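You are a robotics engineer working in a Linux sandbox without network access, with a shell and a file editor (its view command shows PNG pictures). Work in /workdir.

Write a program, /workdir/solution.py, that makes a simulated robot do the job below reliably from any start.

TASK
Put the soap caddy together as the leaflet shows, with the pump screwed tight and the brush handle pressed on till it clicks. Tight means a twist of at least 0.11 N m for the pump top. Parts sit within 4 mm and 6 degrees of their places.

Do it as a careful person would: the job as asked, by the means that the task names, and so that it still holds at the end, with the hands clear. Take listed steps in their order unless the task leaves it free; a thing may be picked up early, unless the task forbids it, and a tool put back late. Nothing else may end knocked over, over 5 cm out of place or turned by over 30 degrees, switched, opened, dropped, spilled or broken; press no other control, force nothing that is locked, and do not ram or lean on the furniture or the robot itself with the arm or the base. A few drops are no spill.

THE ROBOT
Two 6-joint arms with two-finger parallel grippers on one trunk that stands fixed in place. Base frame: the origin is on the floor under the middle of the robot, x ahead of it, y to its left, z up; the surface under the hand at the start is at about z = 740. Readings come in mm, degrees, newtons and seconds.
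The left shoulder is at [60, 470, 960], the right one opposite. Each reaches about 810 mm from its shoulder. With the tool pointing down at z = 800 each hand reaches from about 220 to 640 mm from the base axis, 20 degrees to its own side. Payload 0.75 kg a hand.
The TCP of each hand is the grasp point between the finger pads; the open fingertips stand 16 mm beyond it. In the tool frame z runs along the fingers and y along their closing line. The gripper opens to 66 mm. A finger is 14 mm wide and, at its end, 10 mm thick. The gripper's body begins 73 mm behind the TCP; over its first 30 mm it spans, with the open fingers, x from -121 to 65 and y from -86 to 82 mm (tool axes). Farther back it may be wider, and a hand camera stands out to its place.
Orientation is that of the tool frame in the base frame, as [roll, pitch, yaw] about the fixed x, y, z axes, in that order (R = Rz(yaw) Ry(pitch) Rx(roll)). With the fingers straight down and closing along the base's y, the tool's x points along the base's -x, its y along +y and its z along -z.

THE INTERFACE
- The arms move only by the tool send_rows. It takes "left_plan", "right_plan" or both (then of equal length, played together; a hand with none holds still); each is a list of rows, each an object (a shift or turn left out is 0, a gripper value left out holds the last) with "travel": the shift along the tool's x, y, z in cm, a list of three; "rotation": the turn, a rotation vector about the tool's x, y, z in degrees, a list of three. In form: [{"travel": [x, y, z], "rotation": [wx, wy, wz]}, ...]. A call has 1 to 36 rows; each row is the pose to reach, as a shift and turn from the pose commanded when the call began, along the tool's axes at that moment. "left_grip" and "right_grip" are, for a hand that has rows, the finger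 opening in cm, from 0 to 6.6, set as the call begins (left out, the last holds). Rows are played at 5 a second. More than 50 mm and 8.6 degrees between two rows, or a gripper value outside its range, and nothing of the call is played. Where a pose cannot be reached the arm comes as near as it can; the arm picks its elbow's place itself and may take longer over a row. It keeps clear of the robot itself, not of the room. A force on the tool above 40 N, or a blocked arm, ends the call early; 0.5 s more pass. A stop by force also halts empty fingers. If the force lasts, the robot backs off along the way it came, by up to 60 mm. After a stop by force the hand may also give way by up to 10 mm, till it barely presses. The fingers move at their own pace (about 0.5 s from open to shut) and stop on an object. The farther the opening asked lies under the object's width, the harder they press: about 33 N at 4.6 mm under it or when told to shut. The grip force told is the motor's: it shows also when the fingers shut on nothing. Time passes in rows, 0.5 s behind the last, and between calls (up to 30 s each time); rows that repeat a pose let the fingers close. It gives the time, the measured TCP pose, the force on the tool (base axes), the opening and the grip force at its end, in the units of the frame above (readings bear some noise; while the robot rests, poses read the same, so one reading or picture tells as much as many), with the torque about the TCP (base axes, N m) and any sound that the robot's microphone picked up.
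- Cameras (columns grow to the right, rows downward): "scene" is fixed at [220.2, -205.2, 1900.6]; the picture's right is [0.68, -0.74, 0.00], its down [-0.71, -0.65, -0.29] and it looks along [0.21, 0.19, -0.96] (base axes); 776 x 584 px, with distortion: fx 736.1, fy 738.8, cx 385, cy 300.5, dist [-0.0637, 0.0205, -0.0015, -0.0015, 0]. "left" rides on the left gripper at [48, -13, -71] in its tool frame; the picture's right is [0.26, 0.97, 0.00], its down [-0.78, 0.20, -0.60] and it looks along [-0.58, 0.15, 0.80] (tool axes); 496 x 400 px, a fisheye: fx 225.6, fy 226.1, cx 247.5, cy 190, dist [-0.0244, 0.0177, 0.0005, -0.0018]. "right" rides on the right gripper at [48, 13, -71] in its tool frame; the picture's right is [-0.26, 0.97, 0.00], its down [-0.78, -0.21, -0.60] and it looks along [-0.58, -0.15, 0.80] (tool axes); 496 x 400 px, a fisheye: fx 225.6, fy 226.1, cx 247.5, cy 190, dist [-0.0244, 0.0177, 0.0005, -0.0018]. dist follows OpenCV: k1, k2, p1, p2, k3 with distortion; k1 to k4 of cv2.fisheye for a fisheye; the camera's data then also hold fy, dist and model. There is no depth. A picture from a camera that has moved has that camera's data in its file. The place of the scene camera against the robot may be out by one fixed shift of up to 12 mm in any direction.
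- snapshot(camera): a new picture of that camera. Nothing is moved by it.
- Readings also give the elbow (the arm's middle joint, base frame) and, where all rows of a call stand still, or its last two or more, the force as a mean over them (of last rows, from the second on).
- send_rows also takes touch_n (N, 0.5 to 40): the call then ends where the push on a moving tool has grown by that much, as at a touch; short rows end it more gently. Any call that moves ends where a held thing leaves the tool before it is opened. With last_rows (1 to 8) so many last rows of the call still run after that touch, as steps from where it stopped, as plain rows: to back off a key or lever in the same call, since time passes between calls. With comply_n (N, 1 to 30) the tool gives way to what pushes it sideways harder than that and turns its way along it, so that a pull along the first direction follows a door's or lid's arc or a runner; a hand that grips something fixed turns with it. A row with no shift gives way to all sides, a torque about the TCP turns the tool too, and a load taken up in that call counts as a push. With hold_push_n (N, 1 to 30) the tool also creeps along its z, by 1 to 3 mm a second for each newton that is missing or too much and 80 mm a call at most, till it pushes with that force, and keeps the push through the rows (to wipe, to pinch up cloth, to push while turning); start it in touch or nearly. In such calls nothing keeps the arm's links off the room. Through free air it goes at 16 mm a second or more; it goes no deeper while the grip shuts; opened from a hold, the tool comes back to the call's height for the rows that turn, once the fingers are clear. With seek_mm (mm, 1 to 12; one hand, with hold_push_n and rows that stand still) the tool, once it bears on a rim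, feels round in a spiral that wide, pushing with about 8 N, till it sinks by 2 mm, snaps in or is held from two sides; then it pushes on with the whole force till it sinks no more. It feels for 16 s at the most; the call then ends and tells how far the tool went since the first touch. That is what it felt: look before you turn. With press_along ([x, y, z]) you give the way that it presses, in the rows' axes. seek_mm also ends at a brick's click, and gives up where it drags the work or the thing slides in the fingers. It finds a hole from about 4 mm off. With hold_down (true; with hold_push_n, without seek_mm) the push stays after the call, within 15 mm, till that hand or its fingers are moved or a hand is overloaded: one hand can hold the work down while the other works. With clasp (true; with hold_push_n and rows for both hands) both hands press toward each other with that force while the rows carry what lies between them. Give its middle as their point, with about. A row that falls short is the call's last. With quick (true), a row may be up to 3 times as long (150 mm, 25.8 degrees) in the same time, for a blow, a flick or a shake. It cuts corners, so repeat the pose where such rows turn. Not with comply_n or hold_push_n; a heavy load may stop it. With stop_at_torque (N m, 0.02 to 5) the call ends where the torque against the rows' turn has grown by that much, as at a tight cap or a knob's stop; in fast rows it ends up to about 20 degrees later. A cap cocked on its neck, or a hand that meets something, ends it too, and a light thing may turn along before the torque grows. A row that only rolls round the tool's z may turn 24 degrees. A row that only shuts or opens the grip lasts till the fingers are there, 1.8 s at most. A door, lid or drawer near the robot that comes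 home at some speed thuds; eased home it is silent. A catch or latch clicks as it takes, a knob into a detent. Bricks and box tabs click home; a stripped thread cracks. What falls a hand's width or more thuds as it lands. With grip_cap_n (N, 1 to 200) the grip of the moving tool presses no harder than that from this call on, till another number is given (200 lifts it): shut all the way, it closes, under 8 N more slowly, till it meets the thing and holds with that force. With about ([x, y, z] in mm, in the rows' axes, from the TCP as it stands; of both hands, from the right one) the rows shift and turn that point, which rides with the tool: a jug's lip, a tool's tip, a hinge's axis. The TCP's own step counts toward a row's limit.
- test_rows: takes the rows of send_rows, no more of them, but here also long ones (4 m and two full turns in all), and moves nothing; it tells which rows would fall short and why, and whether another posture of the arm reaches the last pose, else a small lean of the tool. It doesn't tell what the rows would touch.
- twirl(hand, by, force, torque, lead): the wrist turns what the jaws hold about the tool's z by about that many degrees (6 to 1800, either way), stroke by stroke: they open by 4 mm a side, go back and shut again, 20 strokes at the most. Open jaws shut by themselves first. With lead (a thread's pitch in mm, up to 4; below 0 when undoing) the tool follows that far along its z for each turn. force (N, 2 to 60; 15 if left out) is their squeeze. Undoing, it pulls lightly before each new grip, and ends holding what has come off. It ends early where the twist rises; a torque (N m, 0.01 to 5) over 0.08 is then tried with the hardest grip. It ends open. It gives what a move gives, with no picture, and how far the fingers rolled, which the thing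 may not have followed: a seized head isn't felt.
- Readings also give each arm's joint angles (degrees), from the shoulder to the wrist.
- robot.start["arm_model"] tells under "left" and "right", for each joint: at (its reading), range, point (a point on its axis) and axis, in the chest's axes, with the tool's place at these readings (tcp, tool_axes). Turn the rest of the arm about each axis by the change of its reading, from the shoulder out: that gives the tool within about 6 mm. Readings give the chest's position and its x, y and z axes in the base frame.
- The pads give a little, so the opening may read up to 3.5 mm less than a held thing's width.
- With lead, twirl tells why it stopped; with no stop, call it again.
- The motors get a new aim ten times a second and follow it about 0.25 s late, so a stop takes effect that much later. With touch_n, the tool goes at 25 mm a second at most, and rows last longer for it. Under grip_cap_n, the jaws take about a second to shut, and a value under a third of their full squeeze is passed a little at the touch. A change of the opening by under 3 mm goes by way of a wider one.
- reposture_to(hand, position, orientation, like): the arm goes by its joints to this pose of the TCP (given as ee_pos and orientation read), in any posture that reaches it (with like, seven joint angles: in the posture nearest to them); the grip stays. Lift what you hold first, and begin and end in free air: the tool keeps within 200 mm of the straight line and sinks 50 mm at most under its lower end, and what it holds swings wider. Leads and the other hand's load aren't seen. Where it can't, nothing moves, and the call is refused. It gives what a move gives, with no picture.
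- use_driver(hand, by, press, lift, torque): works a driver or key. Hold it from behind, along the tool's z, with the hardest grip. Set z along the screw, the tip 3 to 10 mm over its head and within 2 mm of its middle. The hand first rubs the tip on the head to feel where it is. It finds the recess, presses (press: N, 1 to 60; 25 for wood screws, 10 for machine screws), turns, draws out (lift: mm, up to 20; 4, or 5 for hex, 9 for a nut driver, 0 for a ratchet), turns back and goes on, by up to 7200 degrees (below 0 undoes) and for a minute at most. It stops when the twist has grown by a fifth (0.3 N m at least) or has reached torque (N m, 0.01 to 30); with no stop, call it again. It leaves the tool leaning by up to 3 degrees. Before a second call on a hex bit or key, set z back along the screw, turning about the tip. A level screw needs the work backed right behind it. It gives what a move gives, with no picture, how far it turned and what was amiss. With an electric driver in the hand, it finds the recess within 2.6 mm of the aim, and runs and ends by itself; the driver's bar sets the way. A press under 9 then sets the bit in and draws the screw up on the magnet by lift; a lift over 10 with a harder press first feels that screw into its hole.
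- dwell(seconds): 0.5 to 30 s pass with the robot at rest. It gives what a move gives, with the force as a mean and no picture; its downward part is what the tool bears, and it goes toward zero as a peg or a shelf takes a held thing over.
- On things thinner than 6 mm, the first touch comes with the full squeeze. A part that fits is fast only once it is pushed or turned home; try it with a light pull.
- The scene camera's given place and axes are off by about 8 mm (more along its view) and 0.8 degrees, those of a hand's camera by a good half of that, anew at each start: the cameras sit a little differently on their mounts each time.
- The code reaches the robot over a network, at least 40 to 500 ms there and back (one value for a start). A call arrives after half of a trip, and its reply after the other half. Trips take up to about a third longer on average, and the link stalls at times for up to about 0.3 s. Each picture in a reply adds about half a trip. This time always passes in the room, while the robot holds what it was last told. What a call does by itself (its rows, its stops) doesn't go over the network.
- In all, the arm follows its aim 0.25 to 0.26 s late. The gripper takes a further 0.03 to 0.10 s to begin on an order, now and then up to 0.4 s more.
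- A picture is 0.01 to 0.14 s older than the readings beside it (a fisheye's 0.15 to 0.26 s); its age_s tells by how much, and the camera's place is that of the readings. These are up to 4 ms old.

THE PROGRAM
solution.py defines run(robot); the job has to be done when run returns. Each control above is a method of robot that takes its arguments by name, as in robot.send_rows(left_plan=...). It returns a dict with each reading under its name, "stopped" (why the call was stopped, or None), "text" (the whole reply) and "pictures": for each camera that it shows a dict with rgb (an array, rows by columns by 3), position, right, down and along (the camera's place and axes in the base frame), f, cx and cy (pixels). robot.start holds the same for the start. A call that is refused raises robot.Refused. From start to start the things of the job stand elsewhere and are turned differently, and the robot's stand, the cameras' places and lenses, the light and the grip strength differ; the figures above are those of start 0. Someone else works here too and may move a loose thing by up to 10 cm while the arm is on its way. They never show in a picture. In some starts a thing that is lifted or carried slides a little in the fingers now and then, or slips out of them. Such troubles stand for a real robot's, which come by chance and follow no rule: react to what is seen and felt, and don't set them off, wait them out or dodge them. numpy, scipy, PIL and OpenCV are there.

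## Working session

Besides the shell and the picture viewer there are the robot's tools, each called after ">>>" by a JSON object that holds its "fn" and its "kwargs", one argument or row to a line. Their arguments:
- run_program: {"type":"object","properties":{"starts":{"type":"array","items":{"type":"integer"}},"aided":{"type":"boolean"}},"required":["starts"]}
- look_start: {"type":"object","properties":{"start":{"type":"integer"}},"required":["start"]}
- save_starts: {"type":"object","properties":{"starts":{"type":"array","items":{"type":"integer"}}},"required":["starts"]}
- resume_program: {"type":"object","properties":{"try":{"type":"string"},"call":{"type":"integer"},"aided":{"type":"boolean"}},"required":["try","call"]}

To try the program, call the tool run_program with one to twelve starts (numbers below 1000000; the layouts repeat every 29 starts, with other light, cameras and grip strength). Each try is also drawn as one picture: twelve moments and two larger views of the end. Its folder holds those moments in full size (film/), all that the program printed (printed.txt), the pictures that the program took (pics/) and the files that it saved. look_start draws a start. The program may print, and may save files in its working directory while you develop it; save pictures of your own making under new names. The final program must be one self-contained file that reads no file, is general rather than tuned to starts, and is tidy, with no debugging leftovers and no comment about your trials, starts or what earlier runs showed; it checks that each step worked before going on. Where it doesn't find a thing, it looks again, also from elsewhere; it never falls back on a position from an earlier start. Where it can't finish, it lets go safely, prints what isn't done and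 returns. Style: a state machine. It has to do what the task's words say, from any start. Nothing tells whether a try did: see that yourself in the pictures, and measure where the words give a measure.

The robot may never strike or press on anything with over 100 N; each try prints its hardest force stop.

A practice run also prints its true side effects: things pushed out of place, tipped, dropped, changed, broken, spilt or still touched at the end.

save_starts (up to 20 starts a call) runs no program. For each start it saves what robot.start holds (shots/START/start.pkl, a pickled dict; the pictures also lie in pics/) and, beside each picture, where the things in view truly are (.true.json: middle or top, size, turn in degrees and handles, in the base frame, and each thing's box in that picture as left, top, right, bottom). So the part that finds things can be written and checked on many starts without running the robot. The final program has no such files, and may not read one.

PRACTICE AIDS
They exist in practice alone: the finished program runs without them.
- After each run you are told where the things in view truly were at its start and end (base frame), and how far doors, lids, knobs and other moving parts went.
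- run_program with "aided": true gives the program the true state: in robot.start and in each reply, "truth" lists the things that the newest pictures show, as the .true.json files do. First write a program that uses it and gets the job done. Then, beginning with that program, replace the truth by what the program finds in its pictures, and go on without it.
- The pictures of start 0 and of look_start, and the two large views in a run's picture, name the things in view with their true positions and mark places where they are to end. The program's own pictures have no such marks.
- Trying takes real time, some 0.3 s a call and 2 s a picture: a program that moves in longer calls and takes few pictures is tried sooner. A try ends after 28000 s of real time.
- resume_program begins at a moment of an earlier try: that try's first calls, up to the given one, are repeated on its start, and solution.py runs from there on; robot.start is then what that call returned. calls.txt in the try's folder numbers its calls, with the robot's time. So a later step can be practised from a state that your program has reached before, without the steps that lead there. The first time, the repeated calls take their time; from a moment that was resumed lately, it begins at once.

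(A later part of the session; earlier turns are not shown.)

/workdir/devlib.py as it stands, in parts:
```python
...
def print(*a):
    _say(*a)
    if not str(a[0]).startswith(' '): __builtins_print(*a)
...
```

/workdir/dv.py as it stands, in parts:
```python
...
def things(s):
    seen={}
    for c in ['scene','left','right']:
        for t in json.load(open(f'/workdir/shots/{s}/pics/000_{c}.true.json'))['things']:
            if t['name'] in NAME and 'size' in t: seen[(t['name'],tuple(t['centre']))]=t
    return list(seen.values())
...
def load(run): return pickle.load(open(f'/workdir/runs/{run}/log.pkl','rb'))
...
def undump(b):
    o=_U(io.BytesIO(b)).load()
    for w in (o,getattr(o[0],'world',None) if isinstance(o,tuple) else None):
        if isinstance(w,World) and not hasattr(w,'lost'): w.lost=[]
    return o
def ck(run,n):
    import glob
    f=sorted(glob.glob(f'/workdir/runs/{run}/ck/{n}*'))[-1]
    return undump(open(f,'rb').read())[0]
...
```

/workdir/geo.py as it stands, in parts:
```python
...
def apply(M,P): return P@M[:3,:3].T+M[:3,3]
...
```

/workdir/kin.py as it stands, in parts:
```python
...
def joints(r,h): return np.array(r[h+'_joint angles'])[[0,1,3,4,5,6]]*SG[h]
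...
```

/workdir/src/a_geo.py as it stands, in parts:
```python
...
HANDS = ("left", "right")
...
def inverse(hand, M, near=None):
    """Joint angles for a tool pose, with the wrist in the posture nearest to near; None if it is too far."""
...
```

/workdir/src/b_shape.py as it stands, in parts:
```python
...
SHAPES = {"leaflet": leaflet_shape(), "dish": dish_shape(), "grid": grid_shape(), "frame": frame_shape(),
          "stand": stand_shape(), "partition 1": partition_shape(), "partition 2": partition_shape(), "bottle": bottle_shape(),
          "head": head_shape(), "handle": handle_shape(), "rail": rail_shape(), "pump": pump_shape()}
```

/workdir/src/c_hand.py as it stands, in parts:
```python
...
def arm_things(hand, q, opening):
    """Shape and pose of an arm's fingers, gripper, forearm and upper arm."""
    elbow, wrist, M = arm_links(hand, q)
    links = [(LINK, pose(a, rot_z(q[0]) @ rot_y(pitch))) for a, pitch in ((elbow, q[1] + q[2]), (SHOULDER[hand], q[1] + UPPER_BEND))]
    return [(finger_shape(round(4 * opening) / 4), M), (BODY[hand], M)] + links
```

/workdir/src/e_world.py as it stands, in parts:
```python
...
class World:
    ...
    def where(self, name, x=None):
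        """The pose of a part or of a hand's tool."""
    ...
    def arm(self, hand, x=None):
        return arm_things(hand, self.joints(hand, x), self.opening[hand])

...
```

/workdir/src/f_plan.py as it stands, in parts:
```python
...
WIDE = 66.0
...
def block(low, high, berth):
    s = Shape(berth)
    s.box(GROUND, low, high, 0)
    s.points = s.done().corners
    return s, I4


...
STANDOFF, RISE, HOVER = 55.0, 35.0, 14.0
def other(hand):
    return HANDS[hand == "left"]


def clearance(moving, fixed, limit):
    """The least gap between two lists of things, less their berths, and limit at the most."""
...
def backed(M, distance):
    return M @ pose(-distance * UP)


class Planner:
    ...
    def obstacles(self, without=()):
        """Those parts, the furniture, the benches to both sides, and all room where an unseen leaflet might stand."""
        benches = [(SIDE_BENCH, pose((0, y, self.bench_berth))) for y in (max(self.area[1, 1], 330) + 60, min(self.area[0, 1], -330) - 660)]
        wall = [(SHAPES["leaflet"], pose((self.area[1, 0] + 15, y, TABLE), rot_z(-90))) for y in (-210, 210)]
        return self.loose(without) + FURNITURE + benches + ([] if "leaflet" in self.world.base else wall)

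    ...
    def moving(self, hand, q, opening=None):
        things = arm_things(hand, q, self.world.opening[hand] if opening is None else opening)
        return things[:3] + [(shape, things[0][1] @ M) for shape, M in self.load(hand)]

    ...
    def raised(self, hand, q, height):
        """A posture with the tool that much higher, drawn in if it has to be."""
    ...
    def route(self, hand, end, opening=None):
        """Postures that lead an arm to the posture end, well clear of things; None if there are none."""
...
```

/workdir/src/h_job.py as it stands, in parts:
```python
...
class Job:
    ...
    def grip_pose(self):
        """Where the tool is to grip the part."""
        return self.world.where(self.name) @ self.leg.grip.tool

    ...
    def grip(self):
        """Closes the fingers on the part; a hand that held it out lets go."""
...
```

```bash
cd /workdir; cat src/f_plan.py | tail -n +291
```

```text
                return q
        return None

    @staticmethod
    def information(eye, things, shape, M, point):
        """What the edges of a shape that are in sight tell about its shift at a point and its turn."""
        points, stretches, _ = shape.samples(apply(inv(M), eye[:3, 3]))
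        step = len(points) // 60 + 1
        points, stretches = apply(M, points[::step]), stretches[::step] @ M[:3, :3].T * step
        far, rays = norm(points - eye[:3, 3]), unit(points - eye[:3, 3])
        local = rays @ eye[:3, :3]
        seen = (local[:, 2] > 0.55) & (np.abs(local[:, 1]) < 0.7) & (cast_all(things, eye[:3, 3], rays)[0] > far - 1.5)
        across = np.cross(stretches, rays)[seen]
        rates = np.c_[unit(across), np.radians(np.cross(points[seen] - point, unit(across)))]
        return (rates.T * norm(across) * (150 / far[seen]) ** 3) @ rates / 10 + np.eye(6) / 4


class Leg(NamedTuple):
    """A move of a part in one grip. With a grip of no width the part is dragged."""

    cost: float
    hand: str
    grip: Grip
    place: Place
    then: object = None  # the leg of the other hand, which takes the part over in the air


class Moves:
    """Finds the cheapest way to bring a part to its place: in one grip, from hand to hand, or by a spot on the table."""

    def __init__(self, planner, name, failed):
        """failed are legs that led to trouble; grips like theirs cost more."""
        world = planner.world
        self.planner, self.world, self.name, self.shape, self.failed = planner, world, name, SHAPES[name], failed
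        self.others, self.obstacles = (things([name] + world.riders(name)) for things in (planner.loose, planner.obstacles))
        self.source, self.memo = Place(None, world.where(name), (planner.rise(name) - HOVER,)), {}
        self.ends = [Place(None, planner.goal(PLACES[name].turned(a)), PLACES[name].gates, (a,)) for a in PLACES[name].turns]
        self.holder = world.holder[name] if world.holder[name] in HANDS else None
        self.all = self.legs(GRIPS[name])
        self.first = self.all
        if self.holder:
            width = world.opening[self.holder]
            grip = Grip(inv(self.source.seat) @ world.where(self.holder), width, min(WIDE, width + 12), 0)
            self.first = [Leg(0, self.holder, grip, self.source)]

    def legs(self, grips):
        return [Leg(g.cost + self.shyness(hand, g), hand, g, self.source) for hand in HANDS for g in grips]

    def shyness(self, hand, grip):
        return 1.5 * sum(leg.hand == hand and np.abs((leg.grip.tool - grip.tool) * [50, 50, 50, 1]).max() < 15 for leg in self.failed)

    # -- costs

    def remembered(self, function, leg, place):
        if place is self.source and self.holder:
            return 0.0
        M, lift = place.seat @ leg.grip.tool, max(RISE, place.entry + HOVER)
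        key = function.__name__, leg.hand, lift, leg.grip.width, (np.round(M[:3] * [50, 50, 50, 1]) + 0.0).tobytes()
        if key not in self.memo:
            self.memo[key] = function(leg, M, lift, place)
        return self.memo[key]

    def reach(self, leg, place):
        """The cost of the postures that grip the part at a place, come and go there, and rise from there."""
        def reach(leg, M, lift, _):
            cost = 0.5 * (1 + M[2, 2]) + strain(inverse(leg.hand, M)) if M[2, 2] < 0.2 else np.inf
            if cost < np.inf and strain(inverse(leg.hand, backed(M, STANDOFF))) < np.inf:
                return cost + 0.3 * strain(inverse(leg.hand, shifted(M, (lift + 6) * UP)))
            return np.inf

        return self.remembered(reach, leg, place)

    def room(self, leg, place):
        """The cost of how near those postures come to things."""
        def room(leg, M, lift, place):
            least, grip = 10, leg.grip
            for N, lifted in [(backed(M, d), False) for d in (0, 15, STANDOFF)] + [(shifted(M, f * lift * UP), True) for f in (0, 0.5, 1)]:
                q = inverse(leg.hand, N)
                if q is None:
                    return np.inf
                things = arm_things(leg.hand, q, grip.width if lifted else grip.opening)[:3]
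                things[0] = things[0][0], shifted(N, 3 * UP)  # the fingertips may touch what the part stands on
                least = clearance(things, self.obstacles, least)
                if not lifted and not (leg.hand == self.holder and leg.grip is self.first[0].grip):
                    least = clearance([(finger_shape(grip.opening), N), things[1]], [(self.shape, place.seat)], least - 2) + 2
                if least < 1:
                    return np.inf
            return 4 / least - 0.4

        return self.remembered(room, leg, place)

    def ranked(self, legs, *also):
        """The legs that can be done, the cheapest first, with the costs at their places and at those other places."""
        heap = [(leg.cost + sum(self.reach(leg, p) for p in (*also, leg.place)), i, False) for i, leg in enumerate(legs)]
        heapq.heapify(heap)
        while heap and heap[0][0] < np.inf:
            cost, i, whole = heapq.heappop(heap)
            if whole:
                yield legs[i]._replace(cost=cost)
                continue
            for place in (*also, legs[i].place):
                cost += self.room(legs[i], place) if cost < np.inf else 0
            heapq.heappush(heap, (cost, i, True))

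    def cheapest(self, legs, count):
        """For each hand the cheapest so many of the legs that differ in their grips."""
        found = {}
        for hand in HANDS:
            goal = len(found) + count
            for leg in self.ranked([leg for leg in legs if leg.hand == hand]):
                found.setdefault((hand, id(leg.grip)), leg)
                if len(found) == goal:
                    break
        return list(found.values())

    def to_ends(self, legs):
        return [leg._replace(place=end) for leg in legs for end in self.ends]

    def true_end(self, leg):
        return leg._replace(place=PLACES[self.name].turned(*leg.place.turns))

    # -- ways

    def direct(self):
        legs = [leg for leg in self.first if self.reach(leg, self.source) < np.inf]
        if self.holder:
            legs = [leg._replace(cost=2 * self.shyness(leg.hand, leg.grip)) for leg in legs]
        leg = next(self.ranked(self.to_ends(legs), self.source), None)
        return leg and self.true_end(leg)

    def handover(self):
        """The first leg of a way from hand to hand, at the cost of both."""
        takes = self.cheapest(self.first, 120)
        gives = self.cheapest(self.to_ends([leg for leg in self.all if leg.grip.tool[2, 2] < 0.2 and leg.hand != self.holder]), 120)
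        if not takes or not gives:
            return None
        A, B = (np.array([leg.grip.tool for leg in legs]) for legs in (takes, gives))
        apart = (A[:, :3, 2] @ B[:, :3, 2].T < 0.45) & (norm((A @ [0, 0, 8, 1])[:, None] - B @ [0, 0, 8, 1]) > 17)
        pairs = sorted((takes[i].cost + gives[j].cost, i, j) for i, j in zip(*np.nonzero(apart)) if takes[i].hand != gives[j].hand)
        fitting = []
        for cost, i, j in pairs[:1500]:
            a, b = ([(shape, backed(leg.grip.tool, d)) for d in (0, 25) for shape in (finger_shape(leg.grip.opening), BODY[leg.hand])]
                    for leg in (takes[i], gives[j]))
            gap = clearance(a[:2], b[:2], 15)
            gap = min(clearance(a[:2], b[2:], gap), clearance(a[2:], b[:2], gap)) if gap > 5 else gap
            if gap > 5:
                fitting.append((cost + 15 / gap - 1, takes[i], gives[j]))
            if len(fitting) == 25:
                break
        meetings = [(cost + extra + self.reach(a, spot) + self.reach(b, spot), a, b, spot)
                    for cost, a, b in sorted(fitting, key=lambda f: f[0])[:10] for extra, spot in self.meeting_spots(a, b)]
        best = None
        for cost, a, b, spot in sorted(meetings, key=lambda m: m[0])[:300]:
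            if cost < (best.cost if best else np.inf) and clearance([(self.shape, spot.seat)], self.obstacles, 25) >= 25:
                cost += 3 * (self.room(a, spot) + self.room(b, spot))
                if cost < (best.cost if best else np.inf):
                    best = Leg(cost, a.hand, a.grip, spot, self.true_end(b))
        return best

    def meeting_spots(self, a, b):
        """Places low over the table where two grips come from their arms' own sides, each with the cost of its height."""
        left, right = (leg.grip.tool[:3, 2] for leg in sorted((a, b), key=lambda leg: leg.hand))
        across, ahead = unit(right - left), unit(right + left + 1e-3)
        ahead = unit(ahead - across * (ahead @ across))
        random, low, high = self.world.random, *self.planner.area
        for _ in range(100):
            R = from_vector(random.normal(0, 18, 3)) @ rot_y(random.uniform(110, 190)) @ np.array([np.cross(across, ahead), across, ahead])
            middle = random.uniform((low[0] + 70, -120, TABLE + 50), (low[0] + 260, 120, TABLE + 220))
            yield (middle[2] - TABLE - 50) / 120, Place(None, pose(middle - R @ self.shape.middle, R))

    def by_table(self, takes, rest, seats):
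        """The cheapest of the takes with a seat on the table as its end, at the cost of both legs."""
        gives = self.cheapest(self.to_ends(self.from_above(self.all, rest)), 25)
        ways = []
        for seat in itertools.islice(seats, 300 if takes and gives else 0):
            spot = Place(None, seat)
            ways.append((sum(min(leg.cost + self.reach(leg, spot) for leg in legs) for legs in (takes, gives)), spot))
        best = None
        for cost, spot in sorted(ways, key=lambda w: w[0])[:25]:
            if cost < (best.cost if best else np.inf):
                first, second = (next(self.ranked([leg._replace(place=spot) for leg in legs]), None) for legs in (takes, gives))
                if first and second and (not best or first.cost + second.cost < best.cost):
                    best = first._replace(cost=first.cost + second.cost)
        return best

    @staticmethod
    def from_above(legs, rest):
        """The legs whose grips suit a part that lies on the table in that way."""
        return [leg for leg in legs if (rest @ leg.grip.tool)[2, 2] < -0.4
                and apply(rest @ leg.grip.tool, finger_shape(leg.grip.opening).corners)[:, 2].min() > -2]

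    def within(self, seat, gap):
        corners = apply(seat, self.shape.corners)[:, :2]
        return (corners > self.planner.area[0]).all() and (corners < self.planner.area[1]).all() \
            and clearance([(self.shape, seat)], self.others, gap) >= gap

    def free_seats(self, rest):
        random = self.world.random
        seats = (resting(self.name, rest, random.uniform(*self.planner.area), random.uniform(0, 360)) for _ in range(4000))
        return (seat for seat in seats if self.within(seat, 25))

    def detour(self):
        """A leg that sets the part down on a free spot."""
        legs = [self.by_table(self.cheapest(self.from_above(self.first, rest), 25), rest, self.free_seats(rest)) for rest in RESTS[self.name][0]]
        return min(filter(None, legs), key=lambda leg: leg.cost, default=None)

    def aside(self):
        """A leg that just sets the held part down in easy reach: as it rests best or, failing that, as it hangs."""
        hanging, hand = pose(R=self.source.seat[:3, :3]), self.holder
        for rest in (*RESTS[self.name][0], shifted(hanging, -apply(hanging, self.shape.corners)[:, 2].min() * UP)):
            legs = [leg._replace(place=Place(None, seat), cost=norm(seat[:3, 3] - SHOULDER[hand]) / 50)
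                    for leg in self.from_above(self.first, rest) for seat in itertools.islice(self.free_seats(rest), 100)]
            for leg in self.ranked(legs):
                return leg
        return None

    def drag(self):
        """A leg that slides a flat part over the table, with the fingertips on top of it."""
        M, random = self.source.seat, self.world.random
        corners, middle = apply(M, self.shape.corners), apply(M, self.shape.middle)
        if self.holder or corners[:, 2].max() > TABLE + 11:
            return None
        top = corners[np.argsort(corners[:, 2])[-4:]]
        points = [top.mean(0) + f * (corner - top.mean(0)) for corner in top for f in (0.2, 0.5, 0.7)]
        grips = [g._replace(tool=inv(M) @ g.tool) for point, a, lean in itertools.product(points, range(0, 360, 20), (-60, -45, -30, 30, 45, 60))
                 for g in pinches(point + 7.3 * abs(np.sin(np.radians(lean))) * UP, rot_z(a) @ Y, -UP, 0, 0, [lean], 0, 4)]

        def seats():
            for shift, turn in zip(random.uniform(-120, 120, (1500, 2)), random.uniform(-50, 50, 1500)):
                way = [shifted(*spun(M, middle, [f * turn]), [*(f * shift), 0]) for f in (1, 0.7, 0.4, 0.15)]
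                if all(self.within(N, gap) for N, gap in zip(way, (15, 10, 6, 2))):
                    yield way[0]

        return self.by_table(self.cheapest(self.legs(grips), 25), shifted(M, -np.r_[M[:2, 3], TABLE]), seats())

    def best(self, toll):
        """The first leg of the cheapest way, or None; a second leg costs toll more."""
        best = self.direct()
        for way, extra in ((self.detour, toll), (self.handover, toll), (self.drag, toll + 4)):
            if not best or best.cost > extra + 1.5:
                leg = way()
                if leg and (not best or leg.cost + extra < best.cost):
                    best = leg._replace(cost=leg.cost + extra)
        return best
```

```bash
cd /workdir; cat dv.py ed.py tr.py ov.py; ls runs/037_start124/ck | sed -n '30,50p'; ls runs/037_start5156/ck | head; ls runs/037_start124
```

```text
import sys,pickle,json,time
sys.path.insert(0,'/workdir/src')
from b_shape import *
np.set_printoptions(precision=2,suppress=True,linewidth=200)
NAME={'bamboo grid':'grid','brush handle':'handle','brush head':'head','caddy frame':'frame','cloth rail':'rail','drip dish':'dish','parts stand':'stand','pump top':'pump','soap bottle':'bottle','bamboo partition':'partition'}
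def campose(p): return pose(p['position'],Rotation.from_matrix(np.array([p['right'],p['down'],p['along']]).T).as_matrix())
def things(s):
    seen={}
    for c in ['scene','left','right']:
        for t in json.load(open(f'/workdir/shots/{s}/pics/000_{c}.true.json'))['things']:
            if t['name'] in NAME and 'size' in t: seen[(t['name'],tuple(t['centre']))]=t
    return list(seen.values())
def start(s): return pickle.load(open(f'/workdir/shots/{s}/start.pkl','rb'))
from h_job import *
def read_q(r,h):
    q=np.array(r[h+'_joint angles'])[[0,1,3,4,5,6]]*JOINT_SIGN[h]
    p=inverse(h,pose(r[h+'_ee_pos'],Rotation.from_euler('xyz',r[h+'_orientation'],degrees=True).as_matrix()),q)
    return p if p is not None and np.abs(p-q).max()<.5 else q
def feed(w,r):
    for h in HANDS: w.read(h,read_q(r,h),r[h+'_gripper_width'])
def overlay(w,view,names,f=2,crop=None):
    im=cv2.resize(view.cam['rgb'][...,::-1],None,fx=f,fy=f,interpolation=cv2.INTER_CUBIC)
    for n in names:
        e=w.edges(view,n,w.x,3)
        if not e.count: continue
        ok=e.support(np.zeros(6),.6).max(-1)>.25
        for u,m,k in zip((e.uv+.5)*f-.5,e.normal,ok):
            t=np.array([m[1],-m[0]])*1.5; cv2.line(im,tuple(np.round((u-t)*16).astype(int)),tuple(np.round((u+t)*16).astype(int)),(255,255,0) if k else (255,0,255),1,cv2.LINE_AA,4)
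    if crop is not None: im=im[int(crop[1]*f):int(crop[3]*f),int(crop[0]*f):int(crop[2]*f)]
    return im
def tile(ims,nc,out='v/a.png'):
    H=max(i.shape[0] for i in ims); W=max(i.shape[1] for i in ims)
    ims=[cv2.copyMakeBorder(i,0,H-i.shape[0],0,W-i.shape[1],cv2.BORDER_CONSTANT) for i in ims]
    while len(ims)%nc: ims.append(ims[0]*0)
    cv2.imwrite('/workdir/'+out,np.vstack([np.hstack(ims[i:i+nc]) for i in range(0,len(ims),nc)]))
def load(run): return pickle.load(open(f'/workdir/runs/{run}/log.pkl','rb'))
Plan=Leg
def rp(r,h): return pose(r[h+'_ee_pos'],Rotation.from_euler('xyz',r[h+'_orientation'],degrees=True).as_matrix())
SPOTS=[np.array([x,y]) for x in(330,510,690) for y in(-340,-170,0,170,340)]
def truth_err(w,truth):
    o={}
    for t in truth or []:
        n=NAME.get(t['name'])
        if n=='partition' and 'size' in t:
            c=[m for m in('partition 1','partition 2') if m in w.base]
            if c: n=min(c,key=lambda m:norm(apply(w.where(m),SHAPES[m].middle)-t['centre']))
        if n in w.base and 'size' in t: o[n]=apply(w.where(n),SHAPES[n].middle)-t['centre']
    return o
import io
class _U(pickle.Unpickler):
    def persistent_load(s,n):
        if n.startswith('view:'): v=View.__new__(View); v.__dict__=_U(open(n[5:],'rb')).load(); return v
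        return globals().get(n)
def undump(b):
    o=_U(io.BytesIO(b)).load()
    for w in (o,getattr(o[0],'world',None) if isinstance(o,tuple) else None):
        if isinstance(w,World) and not hasattr(w,'lost'): w.lost=[]
    return o
def ck(run,n):
    import glob
    f=sorted(glob.glob(f'/workdir/runs/{run}/ck/{n}*'))[-1]
    return undump(open(f,'rb').read())[0]
def picfile(run,L,n):
    import glob
    ns=[e['n'] for e in L if e['name']=='snapshot']; k=ns.index(n)-len(ns)
    return [f for f in sorted(glob.glob(f'/workdir/runs/{run}/pics/*.png')) if '/000_' not in f][k]
def viewof(run,L,n,when='after'):
    e=[e for e in L if e['n']==n][0]; c=e['k']['camera']; cam=dict(e['r']['pictures'][c]); cam['rgb']=cv2.imread(picfile(run,L,n))[...,::-1].copy()
    w=undump(e[when]); return w,w.view(c,cam)
def sub(f,a,b):
    f='/workdir/src/'+f+'.py' if '.' not in f else '/workdir/'+f; s=open(f).read(); assert s.count(a)==1,(f,s.count(a),a); open(f,'w').write(s.replace(a,b))
def block(f,start,end,new):
    f='/workdir/src/'+f+'.py'; s=open(f).read(); assert s.count(start)==1,(f,s.count(start),start); i=s.index(start); j=s.index(end,i+len(start)); open(f,'w').write(s[:i]+new+s[j:])
# tr.py run from to parts... : truth against the estimate after each look
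from dv import *
R=sys.argv[1]; L=load(R)['log']; a,b=int(sys.argv[2]),int(sys.argv[3]); P=sys.argv[4:]
for e in L:
    if a<=e['n']<=b and 'after' in e:
        w=undump(e['after']); T={}
        for t in e['r'].get('truth',[]):
            n=NAME.get(t['name'])
            if n=='partition': n=min(PARTITIONS,key=lambda m:norm(apply(w.where(m),SHAPES[m].middle)-t['centre']))
            if n in P and 'centre' in t: T[n]=np.array(t['centre'])
        print(e['n'],e['k']['camera'][0],' '.join(f"{n}: {T.get(n,'-')} est {apply(w.where(n),SHAPES[n].middle).round(1)}" for n in P))
# usage: ov.py run ncol scale n n n ... : overlays after each look
from dv import *
R=sys.argv[1]; nc=int(sys.argv[2]); f=float(sys.argv[3]); L=load(R)['log']; ims=[]
for a in sys.argv[4:]:
    when='before' if a.endswith('b') else 'after'; n=int(a.rstrip('br'))
    w,v=viewof(R,L,n,when)
    im=overlay(w,v,[] if a.endswith('r') else [m for m in w.base if m!='leaflet'],f)
    cv2.putText(im,a,(5,20),0,.7,(255,255,255),2); ims.append(im)
tile(ims,nc)
114_press.pkl
117_release.pkl
121_check.pkl
123_choose.pkl
124_approach.pkl
130_grip.pkl
133_lift.pkl
135_carry.pkl
136_watch.pkl
137_insert.pkl
152_press.pkl
155_release.pkl
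159_check.pkl
161_choose.pkl
162_approach.pkl
164_recover.pkl
167_recover.pkl
170_recover.pkl
173_recover.pkl
176_recover.pkl
179_recover.pkl
000_survey.pkl
003_calibrate.pkl
017_choose.pkl
017_seek.pkl
043_choose.pkl
044_approach.pkl
046_recover.pkl
049_recover.pkl
052_recover.pkl
055_recover.pkl
calls.txt
ck
film
film.png
first_view.pkl
log.pkl
pics
printed.txt
solution.py
trace.txt
```

```bash
cd /workdir; export OMP_NUM_THREADS=1 OPENBLAS_NUM_THREADS=1; cat > t.py <<'E'
from dv import *
for R,n in (('037_start124','164_recover'),('037_start5156','046_recover')):
    j=ck(R,n); w=j.world; p=j.planner
    print(R, j.name, j.hand, w.lost)
    for h in HANDS: print(h,w.joints(h),w.where(h)[:3,3],w.opening[h])
    M=backed(j.grip_pose(),STANDOFF); q=inverse(j.hand,M); print('standoff',M[:3,3],q)
    for qq,op in ((p.raised(j.hand,q,60),WIDE),(q,j.leg.grip.opening)):
        th=arm_things(j.hand,qq,op)[:3]
        print(' end gap obstacles',clearance(th,p.obstacles(),30),'other arm',clearance(th,p.moving(other(j.hand),w.joints(other(j.hand)))+w.arm(other(j.hand))[3:],30), p.route(j.hand,qq,op) is not None)
        for n in w.base: 
            g=clearance(th,[(SHAPES[n],w.where(n))],30)
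            if g<30: print('  ',n,g)
    th=arm_things(j.hand,w.joints(j.hand),WIDE)[:3]
    print(' start gap',clearance(th,p.obstacles(),30), {n:clearance(th,[(SHAPES[n],w.where(n))],30) for n in w.base})
    print(' home other',p.route(other(j.hand),p.home[other(j.hand)]))
    L=load(R)['log']
    for e in L:
        if int(n[:3] if n[:3].isdigit() else 0) and False: pass
E
python t.py; grep -A8 -E '^162 approach' runs/037_start124/trace.txt | cut -c1-200; grep -B3 -A8 -E '^44 approach' runs/037_start5156/trace.txt | cut -c1-200
```

```text
037_start124 bottle left []
left [-44.99  48.73  36.06   0.27  94.02  -0.29] [462.11  69.32 940.74] 66.3
right [ 56.93  33.01  87.58  47.23  32.26 109.26] [310.96  58.89 878.23] 63.0
standoff [462.57  70.74 876.83] [-44.82  50.13  45.62   0.16  84.23  -0.24]
 end gap obstacles 30 other arm 15.641084381418452 True
 end gap obstacles 18.22611002135005 other arm -11.447155980710917 False
   bottle 18.22611002135005
 start gap 30 {'leaflet': 30, 'dish': 30, 'frame': 30, 'grid': 30, 'stand': 30, 'partition 1': 30, 'partition 2': 30, 'bottle': 30, 'handle': 30, 'head': 30, 'rail': 30, 'pump': 30}
 home other None
037_start5156 grid right []
left [-35.4   56.38  64.47  75.11 -32.22  35.99] [570.49 -19.04 859.57] 65.9
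right [  46.23   44.66   58.35   -8.84   62.91 -148.87] [491.07 -59.52 872.42] 66.2
standoff [490.59 -56.96 811.26] [  46.21   49.75   60.7    -8.7    55.95 -147.58]
 end gap obstacles 30 other arm 20.15796144863927 True
 end gap obstacles 29.665360572318406 other arm -3.127131031961113 False
   partition 1 29.665360572318406
 start gap 30.0 {'leaflet': 30, 'dish': 30, 'frame': 30, 'grid': 30, 'stand': np.float64(30.0), 'partition 1': 30, 'partition 2': 30, 'bottle': 30, 'handle': 30, 'head': 30, 'rail': 30, 'pump': 30}
 home other None
162 approach bottle t=374 real=804 left cost 0.3 z [ 0.  0. -1.] at [ 0.   0.  81.5] w 48.6 to frame False
   look 164 left 0.7s bottle 0.93/1 stand 0.94/3 pump 0.98/2 dish 0.98/3
In approach: the left arm has no clear way
164 recover bottle t=387 real=816
In recover: the left arm's move was refused: 6.63 is not a number from 0 to 6.6
167 recover bottle t=391 real=819
In recover: the left arm's move was refused: 6.63 is not a number from 0 to 6.6
170 recover bottle t=394 real=821
In recover: the left arm's move was refused: 6.63 is not a number from 0 to 6.6
   adopt pump [0.7, 0.31, 0.38, 0.29, 0.39, 0.4] [-0.1  8.9 -8.5  6.  -0.5  3.6]
43 choose pump t=210 real=522
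   review dish 0.54
44 approach grid t=210 real=531 right cost 1.8 z [ 0.3  0.  -1. ] at [-4.5  0.  18. ] w 57.8 to dish False
   look 46 right 0.8s grid 1.00/8 dish 0.48/0 stand 0.94/2 p1 0.99/7 bottle 0.39/0 p2 0.98/3
In approach: the right arm has no clear way
46 recover grid t=225 real=543
In recover: the right arm's move was refused: 6.62 is not a number from 0 to 6.6
49 recover grid t=230 real=547
In recover: the right arm's move was refused: 6.62 is not a number from 0 to 6.6
52 recover grid t=232 real=548
In recover: the right arm's move was refused: 6.62 is not a number from 0 to 6.6
```

```bash
cd /workdir; export OMP_NUM_THREADS=1 OPENBLAS_NUM_THREADS=1; head -60 runs/037_start5156/trace.txt | cut -c1-220; python tr.py 037_start5156 0 47 dish bottle pump
```

```text
0 survey None t=0 real=0
3 calibrate None t=10 real=212
   look 5 left 3.1s dish 0.89/2 frame 0.95/1 rail 0.98/0
   look 7 left 1.2s frame 0.95/5 rail 1.00/1 grid 1.00/2
   look 9 left 1.4s frame 0.98/1 dish 0.91/0 rail 0.97/0 grid 0.95/1 stand 0.84/0 bottle 0.92/1
   look 12 right 0.9s dish 0.81/6 grid 0.85/12 stand 0.88/8 head 0.98/13 p1 0.65/1 p2 0.68/1 handle 1.00/4
   look 14 right 0.9s grid 0.89/8 stand 0.61/4 head 0.99/18 p1 0.97/9 p2 0.86/1
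   look 16 right 2.6s dish 0.84/9 stand 0.88/8 grid 0.92/3 frame 0.76/0 rail 0.82/8 head 0.99/8 handle 0.99/6 p2 0.66/1
17 choose None t=93 real=302
17 seek None t=93 real=302
   look 20 left 0.5s dish 0.89/1 frame 0.97/2 rail 0.99/0 grid 1.00/2
   look 22 left 1.7s frame 0.95/1 rail 0.99/1 grid 1.00/2
   look 24 left 3.3s frame 0.97/1 dish 0.90/0 rail 0.99/0 grid 0.96/1 stand 0.83/2 bottle 0.93/1
   look 27 right 0.7s dish 0.80/2 grid 0.90/16 stand 0.95/4 head 0.99/3 p1 0.96/2 handle 0.99/1
   look 29 right 0.9s grid 0.97/3 stand 0.90/6 head 0.95/7 p2 0.92/11 p1 0.94/8
   look 33 right 0.9s frame 0.82/10 stand 0.94/4 grid 0.37/1 p1 0.40/0
   look 34 left 0.3s grid 0.97/1 stand 0.92/0
   adopt pump [0.43, 0.21, 0.19, 0.18, 0.18, 0.18] False
   look 38 right 1.2s dish 0.82/3 stand 0.96/10 grid 0.95/1 frame 0.87/7 rail 0.94/3 head 0.99/3 handle 0.98/0 p2 0.86/4
   look 42 right 2.3s stand 0.60/5 p2 0.63/3 p1 0.74/1
   look 43 left 2.6s dish 0.80/4 grid 0.76/3 stand 0.57/1 p1 0.73/20 p2 0.91/2 bottle 0.96/1
   adopt pump [0.7, 0.31, 0.38, 0.29, 0.39, 0.4] [-0.1  8.9 -8.5  6.  -0.5  3.6]
43 choose pump t=210 real=522
   review dish 0.54
44 approach grid t=210 real=531 right cost 1.8 z [ 0.3  0.  -1. ] at [-4.5  0.  18. ] w 57.8 to dish False
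   look 46 right 0.8s grid 1.00/8 dish 0.48/0 stand 0.94/2 p1 0.99/7 bottle 0.39/0 p2 0.98/3
In approach: the right arm has no clear way
46 recover grid t=225 real=543
In recover: the right arm's move was refused: 6.62 is not a number from 0 to 6.6
49 recover grid t=230 real=547
In recover: the right arm's move was refused: 6.62 is not a number from 0 to 6.6
52 recover grid t=232 real=548
In recover: the right arm's move was refused: 6.62 is not a number from 0 to 6.6
55 recover grid t=234 real=550
In recover: the right arm's move was refused: 6.62 is not a number from 0 to 6.6
58 recover grid t=237 real=552
In recover: the right arm's move was refused: 6.62 is not a number from 0 to 6.6
61 recover grid t=239 real=553
In recover: the right arm's move was refused: 6.62 is not a number from 0 to 6.6
64 recover grid t=242 real=556
In recover: the right arm's move was refused: 6.62 is not a number from 0 to 6.6
67 recover grid t=244 real=558
In recover: the right arm's move was refused: 6.62 is not a number from 0 to 6.6
70 recover grid t=246 real=560
In recover: the right arm's move was refused: 6.62 is not a number from 0 to 6.6
73 recover grid t=249 real=561
In recover: the right arm's move was refused: 6.62 is not a number from 0 to 6.6
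76 recover grid t=251 real=563
In recover: the right arm's move was refused: 6.62 is not a number from 0 to 6.6
79 recover grid t=253 real=565
In recover: the right arm's move was refused: 6.62 is not a number from 0 to 6.6
82 recover grid t=256 real=568
In recover: the right arm's move was refused: 6.62 is not a number from 0 to 6.6
85 recover grid t=258 real=569
In recover: the right arm's move was refused: 6.62 is not a number from 0 to 6.6
88 recover grid t=261 real=571
In recover: the right arm's move was refused: 6.62 is not a number from 0 to 6.6
91 recover grid t=263 real=572
In recover: the right arm's move was refused: 6.62 is not a number from 0 to 6.6
94 recover grid t=265 real=574Traceback (most recent call last):
  File "/workdir/tr.py", line 11, in <module>
    print(e['n'],e['k']['camera'][0],' '.join(f"{n}: {T.get(n,'-')} est {apply(w.where(n),SHAPES[n].middle).round(1)}" for n in P))
                                     ~~~~~~~~^^^^^^^^^^^^^^^^^^^^^^^^^^^^^^^^^^^^^^^^^^^^^^^^^^^^^^^^^^^^^^^^^^^^^^^^^^^^^^^^^^^^^
  File "/workdir/tr.py", line 11, in <genexpr>
    print(e['n'],e['k']['camera'][0],' '.join(f"{n}: {T.get(n,'-')} est {apply(w.where(n),SHAPES[n].middle).round(1)}" for n in P))
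                                                                               ~~~~~~~^^^
  File "/workdir/src/e_world.py", line 155, in where
    d, M, middle = x[self.block[name]], self.base[name], SHAPES[name].middle
                                        ~~~~~~~~~^^^^^^
KeyError: 'pump'
```

```bash
cd /workdir; export OMP_NUM_THREADS=1 OPENBLAS_NUM_THREADS=1; python tr.py 037_start5156 0 47 dish bottle; python ov.py 037_start5156 3 1.25 38 42 43 46 34 33; python - <<'E'
from dv import *
j=ck('037_start5156','044_approach'); w=j.world
print(apply(w.where('pump'),SHAPES['pump'].middle), w.where('pump'))
for t in things(5156):
    print(t['name'],t['centre'],t['size'],t.get('turn'))
E
```

```text
5 l dish: [316. -26. 758.] est [305.5 -38.8 758. ] bottle: [ 283. -267.  795.] est [ 272.8 -279.5  795. ]
7 l dish: [316. -26. 758.] est [305.1 -32.9 758. ] bottle: [ 283. -267.  795.] est [ 271.6 -273.1  795. ]
9 l dish: [316. -26. 758.] est [304.5 -32.1 758. ] bottle: [ 283. -267.  795.] est [ 270.7 -273.7  794.9]
12 r dish: [316. -26. 758.] est [303.7 -32.9 757.8] bottle: [ 283. -267.  795.] est [ 270.6 -270.6  794.9]
14 r dish: [316. -26. 758.] est [307.2 -29.7 757.8] bottle: [ 283. -267.  795.] est [ 274.6 -267.1  794.9]
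16 r dish: [316. -26. 758.] est [309.4 -28.9 757.8] bottle: [ 283. -267.  795.] est [ 277.7 -266.1  794.9]
20 l dish: [316. -26. 758.] est [309.5 -28.8 757.8] bottle: [ 283. -267.  795.] est [ 277.6 -266.3  794.9]
22 l dish: [316. -26. 758.] est [309.8 -29.1 757.8] bottle: [ 283. -267.  795.] est [ 278.  -266.6  794.9]
24 l dish: [316. -26. 758.] est [309.3 -28.5 757.8] bottle: [ 283. -267.  795.] est [ 277.3 -267.3  794.9]
27 r dish: [316. -26. 758.] est [309.2 -29.5 757.7] bottle: [ 283. -267.  795.] est [ 277.4 -267.3  794.9]
29 r dish: [316. -26. 758.] est [310.  -28.7 757.7] bottle: [ 283. -267.  795.] est [ 278.2 -266.6  794.9]
33 r dish: [316. -26. 758.] est [309.8 -27.6 757.7] bottle: [ 283. -267.  795.] est [ 277.2 -265.5  794.9]
34 l dish: [316. -26. 758.] est [309.3 -27.7 757.7] bottle: [ 283. -267.  795.] est [ 277.2 -265.6  794.9]
38 r dish: [316. -26. 758.] est [307.3 -27.9 757.6] bottle: [ 283. -267.  795.] est [ 274.7 -265.5  794.9]
42 r dish: [316. -26. 758.] est [307.8 -28.  757.6] bottle: [ 283. -267.  795.] est [ 275.4 -265.6  794.9]
43 l dish: [316. -26. 758.] est [305.3 -26.4 757.6] bottle: [ 283. -267.  795.] est [ 274.  -265.5  794.8]
46 r dish: [316. -26. 758.] est [306.5 -27.6 757.6] bottle: [ 283. -267.  795.] est [ 275.5 -266.8  794.9]
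[ 595.19 -236.87  761.51] [[  -0.1     0.93    0.34  587.69]
 [   0.19    0.35   -0.91 -187.36]
 [  -0.98   -0.02   -0.22  772.15]
 [   0.      0.      0.      1.  ]]
drip dish [316.0, -26.0, 758.0] [226.0, 104.0, 36.0] None
bamboo grid [516.0, -57.0, 744.0] [200.0, 58.0, 8.0] None
caddy frame [549.0, 255.0, 770.0] [200.0, 58.0, 60.0] None
bamboo partition [565.0, -152.0, 785.0] [5.0, 51.0, 74.0] None
bamboo partition [565.0, -197.0, 785.0] [5.0, 51.0, 74.0] None
soap bottle [283.0, -267.0, 795.0] [49.0, 49.0, 110.0] None
brush head [398.0, -209.0, 761.0] [48.0, 48.0, 42.0] None
cloth rail [342.0, 253.0, 747.0] [168.0, 18.0, 144.0] None
pump top [607.0, -249.0, 756.0] [30.0, 51.0, 102.0] None
brush handle [476.0, -261.0, 767.0] [40.0, 40.0, 55.0] None
parts stand [565.0, -202.0, 781.0] [140.0, 60.0, 82.0] None
```

View /workdir/v/a.png

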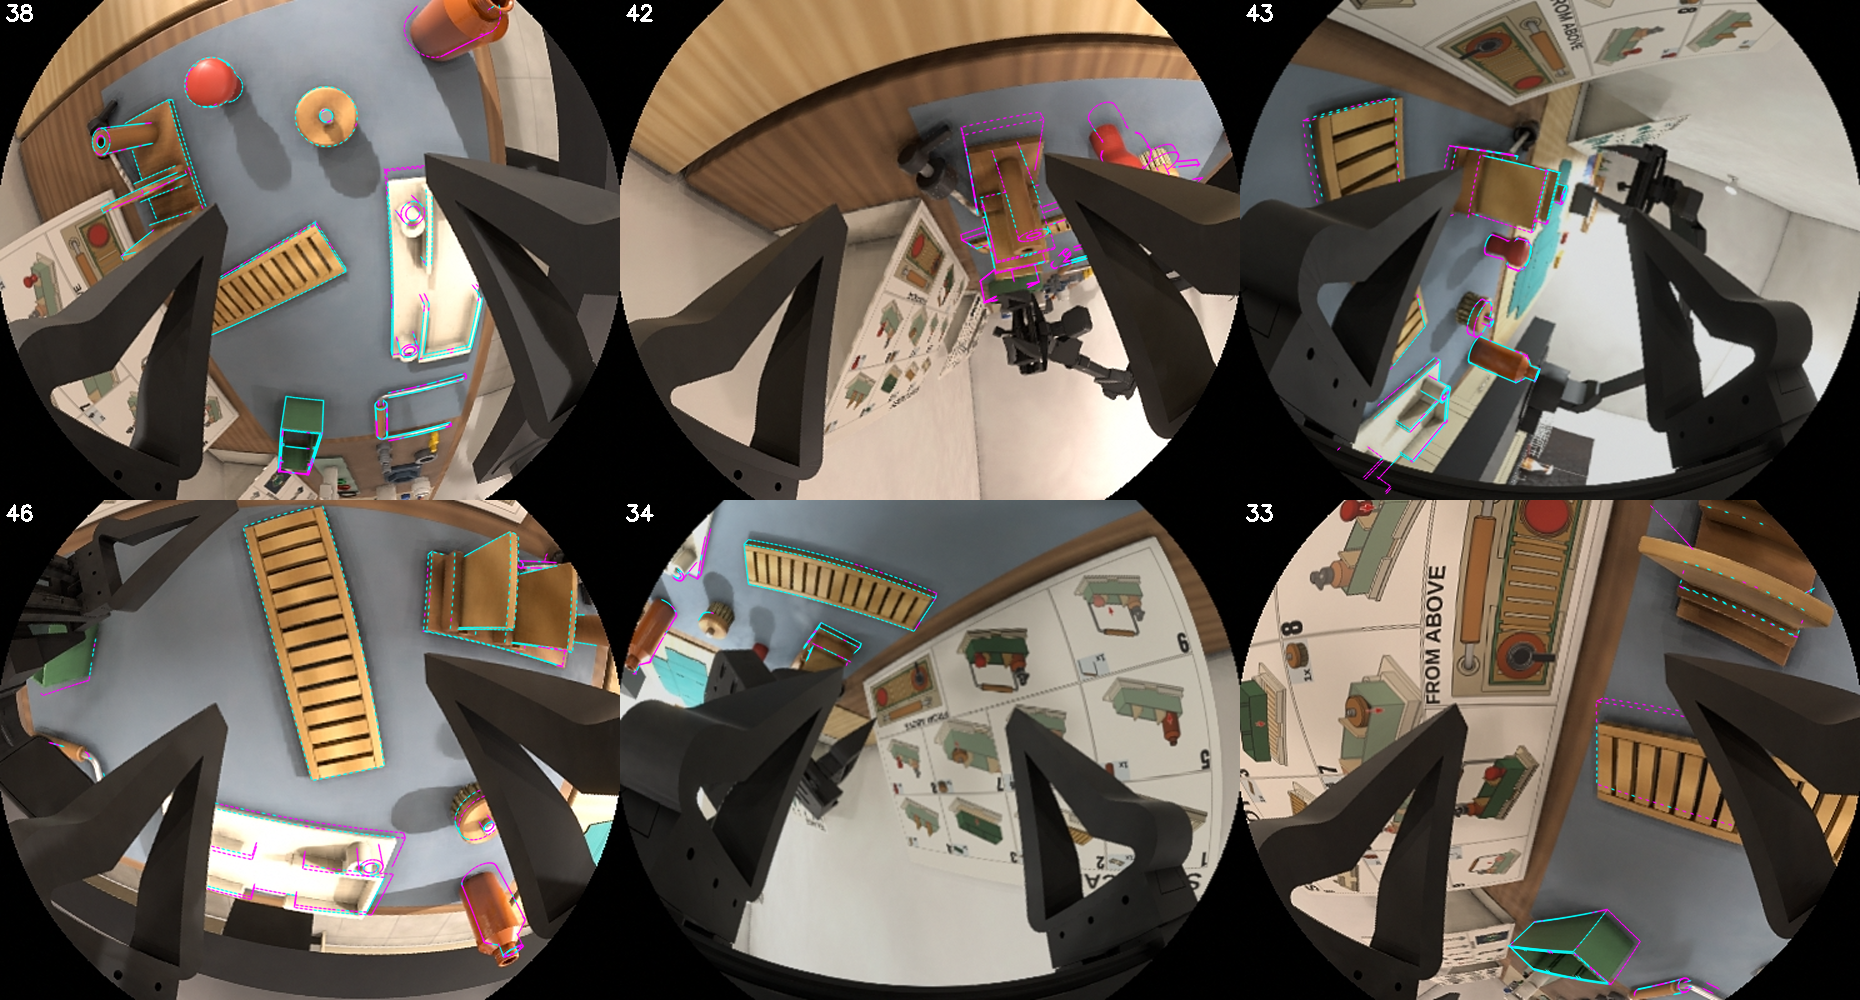

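```bash
cd /workdir; export OMP_NUM_THREADS=1 OPENBLAS_NUM_THREADS=1; cat > t.py <<'E'
from dv import *
L=load('037_start5156')['log']
for e in L:
    if e['n']>47: break
    if 'after' in e:
        w=undump(e['after']); h=e['k']['camera']; b=undump(e['before'])
        print(e['n'],h,'q',w.q[h].round(0),'err',w.x[w.block[h,'joints']],'play',w.x[w.block[h,'play']], 'age',e['r']['pictures'][h].get('age_s'))
    elif e['name']=='send_rows' and e['n']>29:
        r=e['r']; h='left' if 'left_plan' in e['k'] else 'right'
        print('   ',e['n'],h,len(e['k'][h+'_plan']),r['stopped'],r[h+'_wrist_force'],r[h+'_moment'],r[h+'_ee_pos'],r[h+'_joint angles'])
E
python t.py; cat runs/037_start5156/printed.txt | tail -5
```

```text
5 left q [-39.  18.  85.  -0.  77.  -4.] err [-0.12  0.   -0.2  -2.89  1.67 -1.99] play [-0.    0.   -0.01 -0.04  0.05 -0.03] age 0.23
7 left q [-54.  33.  69.  23.  74. -81.] err [ 0.43  0.17 -0.43 -2.62  2.49 -1.06] play [-0.02  0.03  0.02  0.19  0.17 -0.07] age 0.235
9 left q [-46.  29.  76.  13.  83.  43.] err [ 0.61  0.05 -0.39 -2.96  2.53 -0.77] play [ 0.03 -0.01 -0.04 -0.18  0.    0.06] age 0.229
12 right q [39. 18. 85. -0. 77.  5.] err [ 1.55  0.11 -0.29  1.95 -0.69  4.78] play [ 0.03  0.   -0.01  0.03 -0.02  0.07] age 0.226
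14 right q [ 52.  33.  69. -22.  76.  79.] err [ 1.41  0.48 -0.56  1.86 -0.8   4.88] play [-0.09  0.02  0.19 -0.1   0.14  0.21] age 0.247
16 right q [ 44.  29.  76. -12.  87. -47.] err [ 1.02  0.33 -0.41  2.49 -1.16  3.82] play [-0.04 -0.09  0.18  0.29  0.12 -0.42] age 0.242
20 left q [-41.  18.  86.   3.  74.  -4.] err [ 1.18  0.32 -0.72 -2.75  2.74 -0.57] play [ 0.03 -0.02  0.01 -0.04  0.02  0.04] age 0.237
22 left q [-55.  32.  70.  23.  72. -83.] err [ 1.14  0.46 -0.91 -2.66  2.89 -0.64] play [-0.04  0.06  0.05  0.14  0.08 -0.11] age 0.239
24 left q [-47.  29.  76.  13.  83.  43.] err [ 1.19  0.4  -0.89 -2.77  2.95 -0.55] play [ 0.02 -0.02 -0.1  -0.11  0.    0.1 ] age 0.244
27 right q [39. 18. 85. -3. 78.  1.] err [ 1.    0.23 -0.37  2.55 -1.23  3.87] play [-0.1  -0.13 -0.06  0.28  0.05  0.06] age 0.245
29 right q [ 53.  33.  70. -23.  76.  80.] err [ 1.03  0.26 -0.34  2.45 -1.33  3.95] play [-0.05 -0.03  0.19  0.11  0.05 -0.06] age 0.219
    30 right 29 None [0.5, -0.7, 1.7] [-0.06, 0.08, -0.08] [596.8, -102.9, 844.1] [43.6, 53.3, 0.0, 55.8, -42.6, 50.7, -51.6]
    31 left 36 None [0.3, -0.3, 1.3] [0.07, 0.02, -0.07] [546.8, 84.5, 925.7] [34.6, 36.0, 0.0, 69.0, 17.5, 43.7, -38.2]
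    32 left 2 None [0.5, -0.1, 2.2] [0.07, 0.04, -0.03] [546.2, 84.8, 923.1] [34.6, 36.0, 0.0, 69.5, 17.7, 43.2, -38.4]
33 right q [ 44.  53.  56. -43.  51. -52.] err [ 1.26  0.31 -0.24  2.48 -1.44  4.3 ] play [ 0.23  0.18  0.26  0.23 -0.24  0.04] age 0.24
34 left q [-35.  36.  70. -18.  43.  38.] err [ 1.33  0.24 -0.63 -2.76  2.86 -0.38] play [-0.13  0.06 -0.01 -0.07 -0.03  0.03] age 0.232
    35 left 36 None [-0.1, 0.3, 2.1] [-0.03, -0.01, 0.02] [178.6, 686.9, 981.8] [-58.9, -20.9, 0.0, 126.5, -3.1, 71.9, -0.2]
    36 left 2 None [1.2, -0.6, 2.5] [-0.06, 0.06, 0.02] [178.6, 686.5, 979.0] [-58.9, -20.7, 0.0, 126.9, -3.1, 71.3, -0.2]
    37 right 17 None [0.5, 0.7, 1.9] [-0.09, 0.01, -0.03] [409.5, -187.0, 926.6] [44.6, 29.3, 0.0, 75.3, -12.7, 87.7, -46.8]
38 right q [ 45.  29.  75. -13.  88. -47.] err [ 1.36 -0.17  0.42  2.66 -1.62  4.46] play [-0.06 -0.37  0.34  0.36 -0.04 -0.17] age 0.239
    39 right 19 None [1.4, -0.9, 1.6] [0.02, 0.09, 0.07] [600.8, -373.1, 848.4] [-0.6, 47.4, 0.0, 61.9, 32.1, 74.8, -104.5]
    40 left 36 None [-3.9, 1.1, 1.5] [0.0, 0.02, 0.11] [700.6, 200.4, 1005.4] [19.5, 36.2, 0.0, 74.3, -72.2, -12.2, -21.4]
    41 left 16 None [-5.2, 2.6, 1.4] [0.03, 0.0, 0.06] [551.5, -30.9, 855.1] [36.5, 56.6, 0.0, 64.6, -77.8, -34.5, -36.9]
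42 right q [  -1.   48.   62.   32.   75. -105.] err [ 1.35 -0.08  0.28  2.61 -1.57  4.36] play [ 0.03 -0.16  0.22  0.01  0.06 -0.13] age 0.226
43 left q [-36.  57.  65.  78. -35.  37.] err [ 1.1  -0.51  0.55 -2.64  2.43 -0.85] play [ 0.01 -0.15 -0.08  0.16 -0.16 -0.01] age 0.219
    45 right 26 None [-0.6, 1.2, 0.5] [-0.02, 0.1, 0.0] [500.7, -74.0, 871.1] [45.2, 45.2, 0.0, 57.6, -10.7, 64.7, -153.2]
46 right q [  45.   45.   58.  -11.   65. -153.] err [ 1.36 -0.26  0.53  2.43 -1.83  4.2 ] play [-0.29 -0.27  0.25 -0.65  0.05  0.14] age 0.226
In recover: the right arm's move was refused: 6.62 is not a number from 0 to 6.6
In recover: the right arm's move was refused: 6.62 is not a number from 0 to 6.6
In recover: the right arm's move was refused: 6.62 is not a number from 0 to 6.6
Not done: grid, frame, partition 1, partition 2, bottle, pump, head, handle, rail.
calls 136 real 618 {'send_rows': 197, 'snapshot': 43, 'dwell': 32} 16:46:57 MB 360 cpu 110
```

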